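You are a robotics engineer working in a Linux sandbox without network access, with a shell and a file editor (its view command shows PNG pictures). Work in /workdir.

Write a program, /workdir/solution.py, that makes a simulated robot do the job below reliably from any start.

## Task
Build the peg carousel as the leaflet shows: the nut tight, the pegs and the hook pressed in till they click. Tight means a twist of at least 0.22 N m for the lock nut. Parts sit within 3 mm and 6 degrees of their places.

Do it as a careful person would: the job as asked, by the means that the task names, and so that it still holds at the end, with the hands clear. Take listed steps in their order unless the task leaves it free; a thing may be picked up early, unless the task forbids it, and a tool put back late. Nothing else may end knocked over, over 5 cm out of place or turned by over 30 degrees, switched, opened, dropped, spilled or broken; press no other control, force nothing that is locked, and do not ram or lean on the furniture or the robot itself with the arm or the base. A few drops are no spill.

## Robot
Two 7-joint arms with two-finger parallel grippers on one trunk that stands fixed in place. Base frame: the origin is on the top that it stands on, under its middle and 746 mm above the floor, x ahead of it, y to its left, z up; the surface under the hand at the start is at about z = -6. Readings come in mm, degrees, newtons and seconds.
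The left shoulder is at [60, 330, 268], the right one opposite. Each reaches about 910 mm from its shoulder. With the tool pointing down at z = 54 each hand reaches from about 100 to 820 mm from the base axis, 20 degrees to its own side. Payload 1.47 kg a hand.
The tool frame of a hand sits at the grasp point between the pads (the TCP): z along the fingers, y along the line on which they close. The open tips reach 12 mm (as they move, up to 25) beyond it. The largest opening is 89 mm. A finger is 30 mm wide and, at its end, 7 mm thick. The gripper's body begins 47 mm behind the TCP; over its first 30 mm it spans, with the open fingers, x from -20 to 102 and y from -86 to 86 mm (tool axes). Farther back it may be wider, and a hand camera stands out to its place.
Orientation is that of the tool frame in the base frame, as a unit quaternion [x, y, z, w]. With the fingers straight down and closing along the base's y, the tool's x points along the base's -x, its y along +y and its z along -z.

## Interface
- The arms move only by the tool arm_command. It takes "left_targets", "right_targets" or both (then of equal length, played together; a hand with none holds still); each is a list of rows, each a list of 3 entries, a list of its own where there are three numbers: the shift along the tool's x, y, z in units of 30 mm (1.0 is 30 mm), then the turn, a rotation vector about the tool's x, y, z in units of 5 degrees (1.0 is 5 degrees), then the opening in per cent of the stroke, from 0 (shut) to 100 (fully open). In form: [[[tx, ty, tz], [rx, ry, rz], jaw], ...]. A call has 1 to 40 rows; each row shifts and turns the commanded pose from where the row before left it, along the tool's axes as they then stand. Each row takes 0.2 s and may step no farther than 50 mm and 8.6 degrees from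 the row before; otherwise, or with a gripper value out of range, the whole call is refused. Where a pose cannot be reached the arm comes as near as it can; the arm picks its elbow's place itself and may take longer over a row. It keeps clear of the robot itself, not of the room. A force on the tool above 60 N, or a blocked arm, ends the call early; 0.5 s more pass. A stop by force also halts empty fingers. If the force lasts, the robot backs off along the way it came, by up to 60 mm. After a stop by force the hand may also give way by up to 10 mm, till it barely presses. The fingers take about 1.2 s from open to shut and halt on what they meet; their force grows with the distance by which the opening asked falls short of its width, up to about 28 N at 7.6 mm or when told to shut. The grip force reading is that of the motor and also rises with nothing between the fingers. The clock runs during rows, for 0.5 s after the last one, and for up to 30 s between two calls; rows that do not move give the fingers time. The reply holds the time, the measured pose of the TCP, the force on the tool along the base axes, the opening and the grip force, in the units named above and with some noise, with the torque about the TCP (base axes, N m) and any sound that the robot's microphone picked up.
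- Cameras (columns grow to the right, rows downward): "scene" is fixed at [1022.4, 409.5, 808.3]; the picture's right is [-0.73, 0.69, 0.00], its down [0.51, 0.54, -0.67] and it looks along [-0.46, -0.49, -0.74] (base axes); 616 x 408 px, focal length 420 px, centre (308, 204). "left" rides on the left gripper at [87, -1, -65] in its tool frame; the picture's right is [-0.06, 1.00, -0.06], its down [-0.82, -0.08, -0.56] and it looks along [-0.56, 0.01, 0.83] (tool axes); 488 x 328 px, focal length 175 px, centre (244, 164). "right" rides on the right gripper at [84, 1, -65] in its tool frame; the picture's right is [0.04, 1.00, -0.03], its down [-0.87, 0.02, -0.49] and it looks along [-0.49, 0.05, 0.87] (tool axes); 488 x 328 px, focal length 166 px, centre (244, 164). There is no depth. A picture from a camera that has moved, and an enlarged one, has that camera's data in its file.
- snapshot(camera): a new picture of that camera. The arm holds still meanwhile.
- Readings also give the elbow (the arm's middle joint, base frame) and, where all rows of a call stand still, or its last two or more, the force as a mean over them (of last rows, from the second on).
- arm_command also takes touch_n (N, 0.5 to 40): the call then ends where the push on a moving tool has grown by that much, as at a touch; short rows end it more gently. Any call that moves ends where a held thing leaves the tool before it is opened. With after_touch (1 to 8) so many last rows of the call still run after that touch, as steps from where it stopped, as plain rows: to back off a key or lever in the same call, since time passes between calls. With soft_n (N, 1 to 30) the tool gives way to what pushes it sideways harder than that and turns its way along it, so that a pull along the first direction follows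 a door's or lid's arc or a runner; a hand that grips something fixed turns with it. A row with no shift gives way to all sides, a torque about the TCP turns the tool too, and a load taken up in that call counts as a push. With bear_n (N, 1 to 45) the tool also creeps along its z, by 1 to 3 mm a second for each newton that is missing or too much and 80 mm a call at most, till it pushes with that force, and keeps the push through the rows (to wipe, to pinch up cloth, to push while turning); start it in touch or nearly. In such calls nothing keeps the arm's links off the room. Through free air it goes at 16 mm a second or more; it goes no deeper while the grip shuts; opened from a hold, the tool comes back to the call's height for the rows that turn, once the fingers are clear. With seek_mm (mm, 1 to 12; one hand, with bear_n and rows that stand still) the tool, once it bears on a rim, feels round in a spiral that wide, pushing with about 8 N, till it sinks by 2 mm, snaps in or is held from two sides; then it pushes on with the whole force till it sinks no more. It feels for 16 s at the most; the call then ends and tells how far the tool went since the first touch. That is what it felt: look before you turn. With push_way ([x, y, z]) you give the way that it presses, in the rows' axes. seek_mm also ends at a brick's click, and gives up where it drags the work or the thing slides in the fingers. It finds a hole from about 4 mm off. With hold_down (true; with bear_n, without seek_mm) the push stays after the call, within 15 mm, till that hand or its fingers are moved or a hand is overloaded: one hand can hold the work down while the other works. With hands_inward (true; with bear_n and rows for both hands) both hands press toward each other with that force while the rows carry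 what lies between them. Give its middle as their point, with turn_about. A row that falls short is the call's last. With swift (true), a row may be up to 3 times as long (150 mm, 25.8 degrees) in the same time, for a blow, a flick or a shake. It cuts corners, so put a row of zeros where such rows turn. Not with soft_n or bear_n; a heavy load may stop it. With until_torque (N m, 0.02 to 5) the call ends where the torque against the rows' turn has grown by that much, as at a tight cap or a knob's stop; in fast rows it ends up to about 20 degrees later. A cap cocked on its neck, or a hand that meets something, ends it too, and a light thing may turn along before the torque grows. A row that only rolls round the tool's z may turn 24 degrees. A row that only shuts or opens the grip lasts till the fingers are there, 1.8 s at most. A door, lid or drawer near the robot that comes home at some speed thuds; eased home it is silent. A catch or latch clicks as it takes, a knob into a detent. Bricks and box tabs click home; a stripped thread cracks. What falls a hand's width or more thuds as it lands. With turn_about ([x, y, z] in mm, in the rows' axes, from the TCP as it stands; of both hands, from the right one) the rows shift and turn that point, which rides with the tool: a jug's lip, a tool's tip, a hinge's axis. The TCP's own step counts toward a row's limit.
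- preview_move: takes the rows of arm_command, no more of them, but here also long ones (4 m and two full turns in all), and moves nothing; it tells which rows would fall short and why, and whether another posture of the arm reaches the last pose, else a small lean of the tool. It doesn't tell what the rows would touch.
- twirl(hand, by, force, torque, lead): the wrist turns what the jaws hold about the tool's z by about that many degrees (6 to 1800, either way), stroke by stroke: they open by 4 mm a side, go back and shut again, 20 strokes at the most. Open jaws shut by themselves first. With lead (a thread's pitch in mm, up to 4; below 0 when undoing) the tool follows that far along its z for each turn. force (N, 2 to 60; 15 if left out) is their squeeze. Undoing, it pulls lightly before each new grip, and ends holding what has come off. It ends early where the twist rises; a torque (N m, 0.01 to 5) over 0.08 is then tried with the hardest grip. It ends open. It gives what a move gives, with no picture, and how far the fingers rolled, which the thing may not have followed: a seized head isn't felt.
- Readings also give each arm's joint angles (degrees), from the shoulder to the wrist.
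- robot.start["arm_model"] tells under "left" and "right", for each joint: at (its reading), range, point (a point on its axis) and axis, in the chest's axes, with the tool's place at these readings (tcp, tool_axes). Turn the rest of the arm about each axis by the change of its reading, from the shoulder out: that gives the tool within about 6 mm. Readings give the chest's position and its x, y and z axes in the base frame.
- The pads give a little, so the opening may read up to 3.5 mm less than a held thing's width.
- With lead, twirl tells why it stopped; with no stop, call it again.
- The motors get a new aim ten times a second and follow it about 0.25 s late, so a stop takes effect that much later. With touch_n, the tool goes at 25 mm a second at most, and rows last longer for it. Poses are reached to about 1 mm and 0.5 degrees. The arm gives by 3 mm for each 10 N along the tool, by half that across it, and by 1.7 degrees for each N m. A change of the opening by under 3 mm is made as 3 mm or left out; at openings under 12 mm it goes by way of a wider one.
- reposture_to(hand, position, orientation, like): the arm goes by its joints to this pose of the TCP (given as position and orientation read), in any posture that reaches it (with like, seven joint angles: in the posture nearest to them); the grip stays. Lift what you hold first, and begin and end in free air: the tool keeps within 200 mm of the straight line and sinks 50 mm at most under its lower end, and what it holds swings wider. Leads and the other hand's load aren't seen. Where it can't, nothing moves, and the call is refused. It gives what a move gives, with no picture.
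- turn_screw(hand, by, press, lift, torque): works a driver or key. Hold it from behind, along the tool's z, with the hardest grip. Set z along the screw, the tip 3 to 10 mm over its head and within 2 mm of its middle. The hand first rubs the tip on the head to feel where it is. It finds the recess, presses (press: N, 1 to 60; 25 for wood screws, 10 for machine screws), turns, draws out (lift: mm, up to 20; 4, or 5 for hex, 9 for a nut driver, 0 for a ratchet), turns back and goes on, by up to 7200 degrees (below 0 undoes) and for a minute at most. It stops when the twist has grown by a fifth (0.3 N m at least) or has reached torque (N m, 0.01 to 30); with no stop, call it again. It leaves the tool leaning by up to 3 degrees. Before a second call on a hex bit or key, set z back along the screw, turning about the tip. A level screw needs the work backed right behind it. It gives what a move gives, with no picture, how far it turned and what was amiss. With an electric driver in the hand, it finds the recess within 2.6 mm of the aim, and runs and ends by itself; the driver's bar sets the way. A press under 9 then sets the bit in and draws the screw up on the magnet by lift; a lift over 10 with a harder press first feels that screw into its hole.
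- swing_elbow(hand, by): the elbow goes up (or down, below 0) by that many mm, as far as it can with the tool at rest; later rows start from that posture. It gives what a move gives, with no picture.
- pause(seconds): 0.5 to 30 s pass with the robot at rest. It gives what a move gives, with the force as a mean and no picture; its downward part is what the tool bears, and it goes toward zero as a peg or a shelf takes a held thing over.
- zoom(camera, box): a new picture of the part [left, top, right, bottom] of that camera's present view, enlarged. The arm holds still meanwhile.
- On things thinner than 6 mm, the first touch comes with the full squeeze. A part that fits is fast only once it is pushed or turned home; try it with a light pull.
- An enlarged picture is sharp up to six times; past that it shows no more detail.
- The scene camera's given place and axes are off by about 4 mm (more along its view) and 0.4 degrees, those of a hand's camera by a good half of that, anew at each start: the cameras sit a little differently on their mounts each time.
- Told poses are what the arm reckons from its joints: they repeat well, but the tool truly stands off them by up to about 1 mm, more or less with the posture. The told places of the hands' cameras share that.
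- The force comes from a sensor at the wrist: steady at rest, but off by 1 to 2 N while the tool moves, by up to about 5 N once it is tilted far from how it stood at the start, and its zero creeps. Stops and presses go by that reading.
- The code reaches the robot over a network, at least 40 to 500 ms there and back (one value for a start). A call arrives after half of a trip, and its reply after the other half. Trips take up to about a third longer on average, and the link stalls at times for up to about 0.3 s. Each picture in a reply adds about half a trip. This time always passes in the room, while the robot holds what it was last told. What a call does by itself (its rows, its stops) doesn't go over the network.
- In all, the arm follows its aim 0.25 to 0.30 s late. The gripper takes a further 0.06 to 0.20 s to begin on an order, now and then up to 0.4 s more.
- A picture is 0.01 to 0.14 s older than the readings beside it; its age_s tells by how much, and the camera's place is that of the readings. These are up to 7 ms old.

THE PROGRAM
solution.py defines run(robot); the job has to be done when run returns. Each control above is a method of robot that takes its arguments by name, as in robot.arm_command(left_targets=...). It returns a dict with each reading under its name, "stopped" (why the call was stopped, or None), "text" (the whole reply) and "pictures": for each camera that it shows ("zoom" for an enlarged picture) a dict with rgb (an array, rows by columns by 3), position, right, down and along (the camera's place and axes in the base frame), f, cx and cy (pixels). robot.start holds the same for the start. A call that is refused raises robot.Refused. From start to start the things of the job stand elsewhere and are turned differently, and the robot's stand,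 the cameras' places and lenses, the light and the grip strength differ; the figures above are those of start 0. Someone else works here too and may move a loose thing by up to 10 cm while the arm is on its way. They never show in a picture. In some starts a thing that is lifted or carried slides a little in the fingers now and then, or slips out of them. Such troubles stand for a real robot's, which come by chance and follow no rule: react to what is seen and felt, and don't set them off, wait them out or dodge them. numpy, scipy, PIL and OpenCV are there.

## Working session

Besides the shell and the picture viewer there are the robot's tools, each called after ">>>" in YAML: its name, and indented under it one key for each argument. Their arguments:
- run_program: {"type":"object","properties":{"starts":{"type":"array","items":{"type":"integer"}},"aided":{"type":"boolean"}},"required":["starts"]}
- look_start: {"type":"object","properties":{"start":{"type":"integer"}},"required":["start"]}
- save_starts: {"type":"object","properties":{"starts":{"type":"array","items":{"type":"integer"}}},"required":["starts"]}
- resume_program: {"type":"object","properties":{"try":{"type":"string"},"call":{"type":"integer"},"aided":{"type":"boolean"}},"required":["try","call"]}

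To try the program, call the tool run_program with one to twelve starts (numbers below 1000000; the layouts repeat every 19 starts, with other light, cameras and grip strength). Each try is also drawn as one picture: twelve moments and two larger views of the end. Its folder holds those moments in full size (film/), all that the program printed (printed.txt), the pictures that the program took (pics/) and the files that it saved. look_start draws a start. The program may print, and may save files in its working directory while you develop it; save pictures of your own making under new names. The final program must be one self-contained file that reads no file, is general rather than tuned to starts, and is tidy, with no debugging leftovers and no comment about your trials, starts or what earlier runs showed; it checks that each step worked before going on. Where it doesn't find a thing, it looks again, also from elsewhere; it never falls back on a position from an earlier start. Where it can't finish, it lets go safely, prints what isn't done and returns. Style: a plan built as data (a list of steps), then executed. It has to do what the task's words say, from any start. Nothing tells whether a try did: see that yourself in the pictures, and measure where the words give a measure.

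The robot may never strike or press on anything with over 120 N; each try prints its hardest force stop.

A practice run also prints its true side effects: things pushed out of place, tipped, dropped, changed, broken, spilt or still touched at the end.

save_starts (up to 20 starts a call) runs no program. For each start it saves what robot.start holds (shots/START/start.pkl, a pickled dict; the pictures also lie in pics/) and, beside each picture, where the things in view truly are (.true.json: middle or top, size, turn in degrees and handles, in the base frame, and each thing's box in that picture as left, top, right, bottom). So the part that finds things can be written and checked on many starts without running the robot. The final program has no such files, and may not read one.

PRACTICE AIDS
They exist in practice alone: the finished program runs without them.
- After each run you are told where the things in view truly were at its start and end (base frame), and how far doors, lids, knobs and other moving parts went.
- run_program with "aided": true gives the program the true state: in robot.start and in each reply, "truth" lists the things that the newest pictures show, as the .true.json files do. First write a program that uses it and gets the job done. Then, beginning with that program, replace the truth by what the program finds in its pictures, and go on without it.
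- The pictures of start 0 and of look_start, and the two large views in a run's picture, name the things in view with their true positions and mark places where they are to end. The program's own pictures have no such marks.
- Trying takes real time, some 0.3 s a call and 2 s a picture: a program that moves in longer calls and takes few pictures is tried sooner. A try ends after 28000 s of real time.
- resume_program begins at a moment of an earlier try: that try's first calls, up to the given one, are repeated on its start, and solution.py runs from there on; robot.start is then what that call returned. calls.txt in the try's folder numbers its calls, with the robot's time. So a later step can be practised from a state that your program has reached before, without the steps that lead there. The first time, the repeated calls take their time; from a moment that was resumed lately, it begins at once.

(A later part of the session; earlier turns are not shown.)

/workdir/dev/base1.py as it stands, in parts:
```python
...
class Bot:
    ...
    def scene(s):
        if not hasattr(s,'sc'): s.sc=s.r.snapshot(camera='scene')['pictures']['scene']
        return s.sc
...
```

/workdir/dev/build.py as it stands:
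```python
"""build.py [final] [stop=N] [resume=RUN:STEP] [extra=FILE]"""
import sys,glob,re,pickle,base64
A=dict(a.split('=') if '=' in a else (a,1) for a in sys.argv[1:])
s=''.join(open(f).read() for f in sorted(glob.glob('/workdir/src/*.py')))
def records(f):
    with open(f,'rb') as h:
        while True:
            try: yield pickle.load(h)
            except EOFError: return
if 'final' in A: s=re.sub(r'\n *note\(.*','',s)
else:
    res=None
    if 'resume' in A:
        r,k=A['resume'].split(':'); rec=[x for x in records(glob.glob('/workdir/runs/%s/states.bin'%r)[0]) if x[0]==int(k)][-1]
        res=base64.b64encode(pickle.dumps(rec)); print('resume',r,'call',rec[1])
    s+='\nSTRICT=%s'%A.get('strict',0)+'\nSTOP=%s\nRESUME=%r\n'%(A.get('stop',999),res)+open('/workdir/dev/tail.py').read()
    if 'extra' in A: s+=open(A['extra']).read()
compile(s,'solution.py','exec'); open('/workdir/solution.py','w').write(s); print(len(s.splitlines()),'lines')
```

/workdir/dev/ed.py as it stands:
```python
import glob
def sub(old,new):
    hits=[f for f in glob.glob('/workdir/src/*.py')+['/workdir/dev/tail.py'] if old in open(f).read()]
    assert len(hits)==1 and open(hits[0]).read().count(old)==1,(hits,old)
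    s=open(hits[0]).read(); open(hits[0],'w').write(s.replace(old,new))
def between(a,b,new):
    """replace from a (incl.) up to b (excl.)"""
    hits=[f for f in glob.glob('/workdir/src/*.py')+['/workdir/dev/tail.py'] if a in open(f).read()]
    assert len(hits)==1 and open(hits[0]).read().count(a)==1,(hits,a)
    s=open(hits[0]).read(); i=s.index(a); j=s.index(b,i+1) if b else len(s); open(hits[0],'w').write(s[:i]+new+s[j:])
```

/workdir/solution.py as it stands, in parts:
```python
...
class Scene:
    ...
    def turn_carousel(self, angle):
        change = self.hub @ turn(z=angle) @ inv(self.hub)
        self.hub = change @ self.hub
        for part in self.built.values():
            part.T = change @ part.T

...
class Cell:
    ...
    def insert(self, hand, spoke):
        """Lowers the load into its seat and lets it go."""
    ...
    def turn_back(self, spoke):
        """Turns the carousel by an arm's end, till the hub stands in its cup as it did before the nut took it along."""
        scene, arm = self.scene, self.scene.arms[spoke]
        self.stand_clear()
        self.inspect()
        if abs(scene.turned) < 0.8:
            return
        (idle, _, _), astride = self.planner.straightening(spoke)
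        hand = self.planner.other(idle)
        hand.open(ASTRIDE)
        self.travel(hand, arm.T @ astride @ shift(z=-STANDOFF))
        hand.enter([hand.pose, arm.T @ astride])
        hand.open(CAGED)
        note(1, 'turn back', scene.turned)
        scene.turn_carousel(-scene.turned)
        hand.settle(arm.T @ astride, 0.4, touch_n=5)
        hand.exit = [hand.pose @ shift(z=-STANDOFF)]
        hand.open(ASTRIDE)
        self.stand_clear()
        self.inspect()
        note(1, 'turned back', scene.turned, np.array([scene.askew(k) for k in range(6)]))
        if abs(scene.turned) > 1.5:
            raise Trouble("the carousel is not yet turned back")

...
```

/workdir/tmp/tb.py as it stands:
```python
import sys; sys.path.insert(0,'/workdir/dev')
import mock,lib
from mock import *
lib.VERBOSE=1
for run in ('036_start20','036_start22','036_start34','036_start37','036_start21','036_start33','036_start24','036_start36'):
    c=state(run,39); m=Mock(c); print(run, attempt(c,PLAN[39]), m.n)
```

>>> run_program:
  starts: [178,171,24,34]
  aided: true

```text
start 178: the program ran to its end; ended at 1648 s after 989 calls; force stops 0; side effects: none; picture: runs/041_start178/film.png
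truly, at the start (base frame, mm): carousel arm middle [702.0, -79.0, 3.0], turned 134.0 degrees; carousel arm middle [700.0, -235.0, 4.0], turned 173.0 degrees; carousel arm middle [600.0, -139.0, 19.0], turned 99.0 degrees; carousel arm middle [558.0, -145.0, 19.0], turned 99.0 degrees; carousel arm middle [532.0, -28.0, 10.0], turned 30.0 degrees; carousel arm middle [451.0, -210.0, 4.0], turned -99.0 degrees; hanging peg middle [445.0, 337.0, 44.0], turned -6.0 degrees; hanging peg middle [407.0, 283.0, 44.0], turned -106.0 degrees; hanging peg middle [453.0, 290.0, 44.0], turned -69.0 degrees; hanging peg middle [498.0, 297.0, 44.0], turned -160.0 degrees; hanging peg middle [483.0, 392.0, 44.0], turned 66.0 degrees; hanging peg middle [536.0, 351.0, 44.0], turned 29.0 degrees; hanging peg middle [392.0, 377.0, 44.0], turned -6.0 degrees; hanging peg middle [438.0, 385.0, 44.0], turned -42.0 degrees; hanging peg middle [400.0, 330.0, 44.0], turned 108.0 degrees; hanging peg middle [529.0, 399.0, 44.0], turned 45.0 degrees
truly, at the end (base frame, mm): carousel arm middle [610.0, 74.0, 61.0], turned -22.0 degrees; carousel arm middle [533.0, 173.0, 61.0], turned 98.0 degrees; carousel arm middle [475.0, 128.0, 61.0], turned 158.0 degrees; carousel arm middle [599.0, 146.0, 61.0], turned 39.0 degrees; carousel arm middle [485.0, 56.0, 61.0], turned -142.0 degrees; carousel arm middle [553.0, 29.0, 61.0], turned -81.0 degrees; hanging peg middle [477.0, 127.0, 52.0], turned -51.0 degrees; hanging peg middle [487.0, 58.0, 52.0], turned -153.0 degrees; hanging peg middle [607.0, 75.0, 52.0], turned -117.0 degrees; hanging peg middle [552.0, 32.0, 52.0], turned 140.0 degrees; hanging peg middle [533.0, 170.0, 52.0], turned 23.0 degrees; hanging peg middle [597.0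, 145.0, 52.0], turned 14.0 degrees; hanging peg middle [435.0, 144.0, 52.0], turned -70.0 degrees; hanging peg middle [633.0, 173.0, 52.0], turned -117.0 degrees; hanging peg middle [650.0, 57.0, 52.0], turned 56.0 degrees; hanging peg middle [451.0, 30.0, 52.0], turned -46.0 degrees
end 2972 s 989 calls

start 171: the program ran to its end; ended at 1588 s after 1033 calls; force stops 0; side effects: none; picture: runs/041_start171/film.png
truly, at the start (base frame, mm): carousel arm middle [629.0, -293.0, 20.0], turned 86.0 degrees; carousel arm middle [657.0, -101.0, 11.0], turned 84.0 degrees; carousel arm middle [572.0, -192.0, 19.0], turned -118.0 degrees; carousel arm middle [503.0, -284.0, 20.0], turned 86.0 degrees; carousel arm middle [376.0, -356.0, 0.0], turned 135.0 degrees; carousel arm middle [537.0, -393.0, 6.0], turned 1.0 degrees; hanging peg middle [705.0, 224.0, 8.0], turned 49.0 degrees; hanging peg middle [548.0, 208.0, 45.0], turned 79.0 degrees; hanging peg middle [635.0, 236.0, 14.0], turned -80.0 degrees; hanging peg middle [552.0, 256.0, 45.0], turned 139.0 degrees; hanging peg middle [598.0, 253.0, 45.0], turned 70.0 degrees; hanging peg middle [503.0, 212.0, 45.0], turned 83.0 degrees; hanging peg middle [506.0, 260.0, 45.0], turned -81.0 degrees; hanging peg middle [453.0, 167.0, 45.0], turned 89.0 degrees; hanging peg middle [594.0, 205.0, 45.0], turned 45.0 degrees; hanging peg middle [545.0, 161.0, 45.0], turned -171.0 degrees
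truly, at the end (base frame, mm): carousel arm middle [484.0, 2.0, 62.0], turned 145.0 degrees; carousel arm middle [537.0, -112.0, 62.0], turned -95.0 degrees; carousel arm middle [603.0, -82.0, 62.0], turned -35.0 degrees; carousel arm middle [610.0, -9.0, 62.0], turned 25.0 degrees; carousel arm middle [478.0, -70.0, 62.0], turned -155.0 degrees; carousel arm middle [550.0, 32.0, 62.0], turned 85.0 degrees; hanging peg middle [538.0, -110.0, 53.0], turned -64.0 degrees; hanging peg middle [480.0, -69.0, 53.0], turned 48.0 degrees; hanging peg middle [601.0, -80.0, 53.0], turned 135.0 degrees; hanging peg middle [487.0, 1.0, 53.0], turned 123.0 degrees; hanging peg middle [550.0, 30.0, 53.0], turned 70.0 degrees; hanging peg middle [607.0, -11.0, 53.0], turned 23.0 degrees; hanging peg middle [449.0, 27.0, 53.0], turned -126.0 degrees; hanging peg middle [438.0, -88.0, 53.0], turned 27.0 degrees; hanging peg middle [649.0, 9.0, 53.0], turned 14.0 degrees; hanging peg middle [534.0, -155.0, 53.0], turned 113.0 degrees
end 2866 s 1033 calls

start 24: the program ran to its end; ended at 1740 s after 982 calls; force stops 0; side effects: none; picture: runs/041_start24/film.png
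truly, at the start (base frame, mm): carousel arm middle [640.0, -295.0, 19.0], turned 94.0 degrees; carousel arm middle [598.0, -298.0, 19.0], turned 94.0 degrees; carousel arm middle [511.0, -303.0, 9.0], turned 157.0 degrees; carousel arm middle [684.0, -384.0, -2.0], turned 20.0 degrees; carousel arm middle [617.0, -188.0, 9.0], turned -150.0 degrees; carousel arm middle [383.0, -347.0, 4.0], turned 84.0 degrees; hanging peg middle [400.0, 185.0, 43.0], turned 54.0 degrees; hanging peg middle [443.0, 236.0, 43.0], turned -131.0 degrees; hanging peg middle [569.0, 242.0, 12.0], turned 30.0 degrees; hanging peg middle [495.0, 143.0, 43.0], turned -111.0 degrees; hanging peg middle [397.0, 233.0, 43.0], turned 5.0 degrees; hanging peg middle [540.0, 146.0, 43.0], turned -19.0 degrees; hanging peg middle [534.0, 242.0, 43.0], turned -66.0 degrees; hanging peg middle [403.0, 137.0, 43.0], turned 174.0 degrees; hanging peg middle [537.0, 194.0, 43.0], turned 12.0 degrees; hanging peg middle [574.0, 181.0, 12.0], turned -168.0 degrees
truly, at the end (base frame, mm): carousel arm middle [456.0, -22.0, 61.0], turned 153.0 degrees; carousel arm middle [581.0, -17.0, 61.0], turned 33.0 degrees; carousel arm middle [524.0, -129.0, 61.0], turned -87.0 degrees; carousel arm middle [459.0, -95.0, 61.0], turned -147.0 degrees; carousel arm middle [585.0, -89.0, 61.0], turned -27.0 degrees; carousel arm middle [517.0, 17.0, 61.0], turned 92.0 degrees; hanging peg middle [461.0, -94.0, 51.0], turned 21.0 degrees; hanging peg middle [579.0, -18.0, 51.0], turned 154.0 degrees; hanging peg middle [517.0, 14.0, 51.0], turned 102.0 degrees; hanging peg middle [524.0, -126.0, 51.0], turned 174.0 degrees; hanging peg middle [458.0, -24.0, 51.0], turned -55.0 degrees; hanging peg middle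 [583.0, -88.0, 51.0], turned -36.0 degrees; hanging peg middle [515.0, 60.0, 51.0], turned -97.0 degrees; hanging peg middle [423.0, -119.0, 51.0], turned 112.0 degrees; hanging peg middle [618.0, 7.0, 51.0], turned -32.0 degrees; hanging peg middle [624.0, -108.0, 51.0], turned 83.0 degrees
end 2950 s 982 calls

start 34: the program ran to its end; ended at 1442 s after 969 calls; force stops 0; side effects: none; picture: runs/041_start34/film.png
truly, at the start (base frame, mm): carousel arm middle [676.0, -147.0, 21.0], turned -92.0 degrees; carousel arm middle [609.0, -140.0, 22.0], turned 118.0 degrees; carousel arm middle [647.0, -37.0, 8.0], turned 42.0 degrees; carousel arm middle [540.0, -177.0, 22.0], turned 105.0 degrees; carousel arm middle [485.0, -171.0, 21.0], turned 92.0 degrees; carousel arm middle [459.0, -236.0, 22.0], turned 107.0 degrees; hanging peg middle [344.0, 233.0, 47.0], turned -22.0 degrees; hanging peg middle [376.0, 291.0, 47.0], turned -52.0 degrees; hanging peg middle [363.0, 338.0, 47.0], turned -31.0 degrees; hanging peg middle [433.0, 257.0, 47.0], turned 111.0 degrees; hanging peg middle [477.0, 269.0, 47.0], turned 106.0 degrees; hanging peg middle [548.0, 294.0, 15.0], turned -114.0 degrees; hanging peg middle [319.0, 326.0, 47.0], turned -114.0 degrees; hanging peg middle [332.0, 279.0, 47.0], turned -120.0 degrees; hanging peg middle [388.0, 245.0, 47.0], turned 85.0 degrees; hanging peg middle [529.0, 252.0, 15.0], turned 161.0 degrees
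truly, at the end (base frame, mm): carousel arm middle [428.0, 87.0, 64.0], turned 164.0 degrees; carousel arm middle [515.0, -3.0, 64.0], turned -76.0 degrees; carousel arm middle [550.0, 118.0, 64.0], turned 44.0 degrees; carousel arm middle [480.0, 138.0, 64.0], turned 104.0 degrees; carousel arm middle [567.0, 48.0, 64.0], turned -16.0 degrees; carousel arm middle [445.0, 16.0, 64.0], turned -136.0 degrees; hanging peg middle [548.0, 116.0, 55.0], turned 22.0 degrees; hanging peg middle [430.0, 86.0, 55.0], turned -99.0 degrees; hanging peg middle [480.0, 135.0, 55.0], turned -32.0 degrees; hanging peg middle [565.0, 48.0, 55.0], turned 113.0 degrees; hanging peg middle [447.0, 18.0, 55.0], turned 88.0 degrees; hanging peg middle [515.0, -1.0, 55.0], turned -170.0 degrees; hanging peg middle [469.0, 180.0, 55.0], turned -100.0 degrees; hanging peg middle [580.0, 149.0, 55.0], turned -74.0 degrees; hanging peg middle [414.0, -14.0, 55.0], turned 69.0 degrees; hanging peg middle [526.0, -45.0, 55.0], turned 166.0 degrees
end 2692 s 969 calls
```

```bash
cd /workdir && for r in runs/041_*; do echo == $r; grep -h "TROUBLE\|EXC\|leant\|blocked" $r/log.txt | cut -c1-130; sed -n '/STEP 39/,/STEP 40/p' $r/log.txt | grep -v "refit\| hub " | sed 's/ J \[.*\]//' | cut -c6-140; grep -h "straightened" $r/log.txt | tail -1; done
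```

```text
== runs/041_start171
1146  383   TROUBLE set in yellow peg 1: the yellow peg has to be taken anew
2866 1033   TROUBLE The carousel is built.
 901   ==== STEP 39 turn the carousel back t 1398.30
 902       repost r 0  [598.0 -334.8 328.7] F [-0.40 -0.50 0.80] Tz -0.04 w 22.00  
 905       arm_co r 1  [598.0 -334.4 328.2] F [-0.50 -0.10 0.40] Tz -0.03 w 46.10  
 906       repost r 0  [535.6 -154.9 147.3] F [0.10 -0.50 0.10] Tz 0.02 w 46.10  
 907       arm_co r 2 {'touch_n': 5} [535.3 -155.3 91.6] F [0.00 -0.10 0.50] Tz 0.03 w 46.10  
 908       arm_co r 1  [535.0 -155.5 91.3] F [0.00 -0.20 0.40] Tz 0.02 w 26.80  
 908   turn back -1.79
 909       arm_co r 1 {'touch_n': 5} [538.0 -155.5 92.3] F [-0.20 0.10 0.50] Tz 0.03 w 26.80  
 910       arm_co r 1 {'touch_n': 5} [539.6 -155.3 92.3] F [-0.40 -0.40 0.20] Tz 0.03 w 26.80  
 911       arm_co r 1 {'touch_n': 5} [538.1 -155.2 92.2] F [-0.10 -0.40 0.10] Tz 0.01 w 26.80  
 912       arm_co r 1 {'touch_n': 5} [539.3 -155.6 92.1] F [-0.30 -0.40 0.30] Tz 0.02 w 26.80  
 913       arm_co r 1  [539.3 -155.5 92.1] F [-0.30 -0.30 0.50] Tz 0.01 w 46.10  
 914       arm_co r 2 {'touch_n': 14} [539.3 -155.5 146.9] F [0.00 -0.60 0.20] Tz 0.01 w 46.10  
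 915       repost r 0  [597.5 -335.1 328.1] F [-0.70 0.10 -0.30] Tz -0.05 w 46.10  
 917   turned back -0.30 [0.35 3.12 3.31 4.96 4.07 4.46]
 917   ==== STEP 40 straighten arm 1 t 1420.70
2864 1031   straightened 84.68 [0.20 0.31 0.02 1.10 0.53 0.41]
== runs/041_start178
1994  680   TROUBLE set in red peg 6: a hook lay in the way of the red peg
2026  692   TROUBLE set in red peg 6: the red peg has to be taken anew
2972  989   TROUBLE The carousel is built.
 876   ==== STEP 39 turn the carousel back t 1478.60
 877       repost r 0  [599.9 -201.9 324.6] F [-0.10 0.70 0.50] Tz 0.02 w 14.00  
 880       arm_co r 1  [600.3 -201.5 324.5] F [-0.20 0.60 0.70] Tz 0.00 w 46.00  
 881       repost r 0  [562.7 -12.6 145.7] F [0.10 0.50 0.40] Tz 0.02 w 46.00  
 882       arm_co r 2 {'touch_n': 5} [563.2 -12.7 90.7] F [0.00 0.10 0.30] Tz 0.02 w 46.00  
 883       arm_co r 1  [563.1 -12.8 90.7] F [0.00 0.10 0.30] Tz 0.02 w 26.90  
 883   turn back -1.42
 884       arm_co r 1 {'touch_n': 5} [564.4 -12.4 90.3] F [-0.30 0.30 0.30] Tz 0.01 w 26.90  
 885       arm_co r 1 {'touch_n': 5} [565.4 -12.9 91.5] F [-0.10 0.40 0.40] Tz 0.03 w 26.90  
 886       arm_co r 1 {'touch_n': 5} [565.6 -12.6 90.6] F [-0.40 0.50 0.40] Tz 0.01 w 26.90  
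 887       arm_co r 1 {'touch_n': 5} [565.7 -11.8 90.4] F [-0.50 0.20 0.50] Tz 0.00 w 26.90  
 888       arm_co r 1  [565.8 -11.8 90.4] F [-0.40 0.00 0.50] Tz 0.01 w 46.00  
 889       arm_co r 2 {'touch_n': 14} [565.2 -12.0 145.6] F [-0.10 0.30 0.40] Tz 0.01 w 46.00  
 890       repost r 0  [600.6 -201.7 324.6] F [-0.30 0.60 0.50] Tz 0.01 w 46.00  
 892   turned back -0.52 [0.72 2.32 2.56 6.36 1.48 0.89]
 892   ==== STEP 40 straighten arm 1 t 1503.50
2970  987   straightened 98.05 [1.04 0.46 0.05 0.82 0.44 0.38]
== runs/041_start24
1429  462   TROUBLE set in yellow peg 6: a hook lay in the way of the yellow peg
1851  614   TROUBLE set in red peg 2: the red peg has slid too far to be passed on
2950  982   TROUBLE The carousel is built.
 824   ==== STEP 39 turn the carousel back t 1478.90
 825       repost r 0  [577.4 -355.9 322.3] F [0.50 0.00 -0.20] Tz 0.04 w 22.10  
 828       arm_co r 1  [577.5 -355.6 322.7] F [0.30 0.10 -0.10] Tz 0.01 w 46.10  
 829       repost r 0  [530.0 -172.0 144.5] F [0.40 0.20 -0.30] Tz -0.02 w 46.10  
 830       arm_co r 2 {'touch_n': 5} [529.6 -171.8 89.9] F [0.40 0.20 0.00] Tz -0.02 w 46.10  
 831       arm_co r 1  [529.7 -171.7 90.1] F [0.30 0.30 0.00] Tz -0.02 w 26.90  
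 831   turn back -1.46
 832       arm_co r 1 {'touch_n': 5} [532.9 -171.1 90.1] F [0.20 0.00 0.20] Tz -0.02 w 26.90  
 833       arm_co r 1 {'touch_n': 5} [531.8 -170.8 88.9] F [0.50 0.40 0.00] Tz 0.00 w 26.90  
 834       arm_co r 1 {'touch_n': 5} [533.0 -171.5 89.7] F [0.30 0.70 0.10] Tz 0.00 w 26.90  
 835       arm_co r 1 {'touch_n': 5} [533.0 -171.9 89.7] F [0.50 0.40 0.00] Tz -0.01 w 26.90  
 836       arm_co r 1  [532.9 -171.9 89.7] F [0.40 0.30 0.10] Tz -0.01 w 46.10  
 837       arm_co r 2 {'touch_n': 14} [531.8 -171.9 144.5] F [0.50 0.10 0.00] Tz -0.02 w 46.10  
 838       repost r 0  [578.2 -356.8 322.9] F [0.50 0.20 -0.30] Tz 0.05 w 46.10  
 840   turned back -0.26 [2.58 1.71 2.52 4.82 4.22 1.40]
 840   ==== STEP 40 straighten arm 1 t 1505.00
2950  982   straightened 92.45 [0.26 0.12 1.12 1.14 1.09 0.11]
== runs/041_start34
2692  969   TROUBLE The carousel is built.
 855   ==== STEP 39 turn the carousel back t 1287.70
 856       repost l 0  [564.0 362.3 326.8] F [-0.80 -1.70 -0.90] Tz 0.05 w 22.00  
 859       arm_co r 1  [561.6 -225.4 331.3] F [0.00 0.30 -0.40] Tz -0.02 w 45.80  
 860       repost r 0  [527.1 -44.7 148.3] F [-0.10 0.30 -0.60] Tz -0.01 w 45.80  
 861       arm_co r 2 {'touch_n': 5} [526.2 -45.8 93.7] F [0.00 0.20 -0.50] Tz -0.01 w 45.80  
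 862       arm_co r 1 {'touch_n': 5} [526.4 -44.5 93.5] F [0.10 0.20 -0.50] Tz 0.00 w 45.80  
 863       arm_co r 1  [526.4 -44.5 93.4] F [0.10 0.30 -0.50] Tz -0.01 w 26.90  
 863   turn back -2.70
 864       arm_co r 1 {'touch_n': 5} [532.0 -43.7 93.6] F [-0.20 0.00 -0.40] Tz -0.01 w 26.90  
 865       arm_co r 1 {'touch_n': 5} [531.9 -43.7 93.8] F [0.30 -0.10 -0.80] Tz -0.01 w 26.90  
 866       arm_co r 1 {'touch_n': 5} [532.5 -42.6 93.6] F [0.00 0.30 -0.50] Tz -0.01 w 26.90  
 867       arm_co r 1 {'touch_n': 5} [531.8 -43.2 93.5] F [-0.10 0.40 -0.60] Tz -0.01 w 26.90  
 868       arm_co r 1  [531.9 -43.1 93.4] F [0.10 0.20 -0.40] Tz -0.01 w 45.80  
 869       arm_co r 2 {'touch_n': 14} [531.8 -42.8 148.8] F [0.00 0.20 -0.60] Tz -0.01 w 45.80  
 870       repost r 0  [561.3 -225.3 331.1] F [0.10 -0.10 -0.60] Tz -0.02 w 45.80  
 872   turned back -0.76 [0.25 1.83 3.05 6.39 0.93 0.11]
 872   ==== STEP 40 straighten arm 1 t 1309.10
2691  967   straightened 104.01 [0.31 0.40 0.35 0.36 0.27 0.35]
```

```bash
cd /workdir && export OMP_NUM_THREADS=1 OPENBLAS_NUM_THREADS=1 && grep -n "turn_carousel" src/*.py && python - <<'E'
import sys; sys.path.insert(0,'dev')
from ed import *
sub("scene.turn_carousel(-scene.turned)\n","scene.turn_carousel(-scene.turned - 0.5 * np.sign(scene.turned))   # the eye has play between the fingers\n")
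E
python tmp/tb.py | grep "^036"; python dev/build.py final && python tmp/lint.py && cp solution.py tmp/final_042.py && rm -rf tmp/src_042 && cp -r src tmp/src_042 && diff tmp/final_038.py solution.py; grep -n "note(\|truth\|pickle\|traceback" solution.py
```

```text
src/g_scene.py:94:    def turn_carousel(self, angle):
src/i_cell.py:514:        scene.turn_carousel(-scene.turned)
036_start20 True 9
036_start22 True 9
036_start34 True 9
036_start37 True 9
036_start21 True 11
036_start33 True 9
036_start24 True 9
036_start36 True 9
2278 lines
1117a1118,1122
>     @property
>     def turned(self):
>         """How far the hub has turned in its cup."""
>         return heading((inv(self.board) @ self.hub)[:, 0])
> 
1172a1178,1183
>     def turn_carousel(self, angle):
>         change = self.hub @ turn(z=angle) @ inv(self.hub)
>         self.hub = change @ self.hub
>         for part in self.built.values():
>             part.T = change @ part.T
> 
1217a1229
> CAGED = 26.5          # the one with which they hem it in, without a grip
2093c2105
<         helper.open(26.5)
---
>         helper.open(CAGED)
2151a2164,2185
>     def turn_back(self, spoke):
>         """Turns the carousel by an arm's end, till the hub stands in its cup as it did before the nut took it along."""
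>         scene, arm = self.scene, self.scene.arms[spoke]
>         self.stand_clear()
>         self.inspect()
>         if abs(scene.turned) < 0.8:
>             return
>         (idle, _, _), astride = self.planner.straightening(spoke)
>         hand = self.planner.other(idle)
>         hand.open(ASTRIDE)
>         self.travel(hand, arm.T @ astride @ shift(z=-STANDOFF))
>         hand.enter([hand.pose, arm.T @ astride])
>         hand.open(CAGED)
>         scene.turn_carousel(-scene.turned - 0.5 * np.sign(scene.turned))   # the eye has play between the fingers
>         hand.settle(arm.T @ astride, 0.4, touch_n=5)
>         hand.exit = [hand.pose @ shift(z=-STANDOFF)]
>         hand.open(ASTRIDE)
>         self.stand_clear()
>         self.inspect()
>         if abs(scene.turned) > 1.5:
>             raise Trouble("the carousel is not yet turned back")
> 
2214a2249
>     Step("turn the carousel back", Cell.turn_back, SPOKES[:1]),
```

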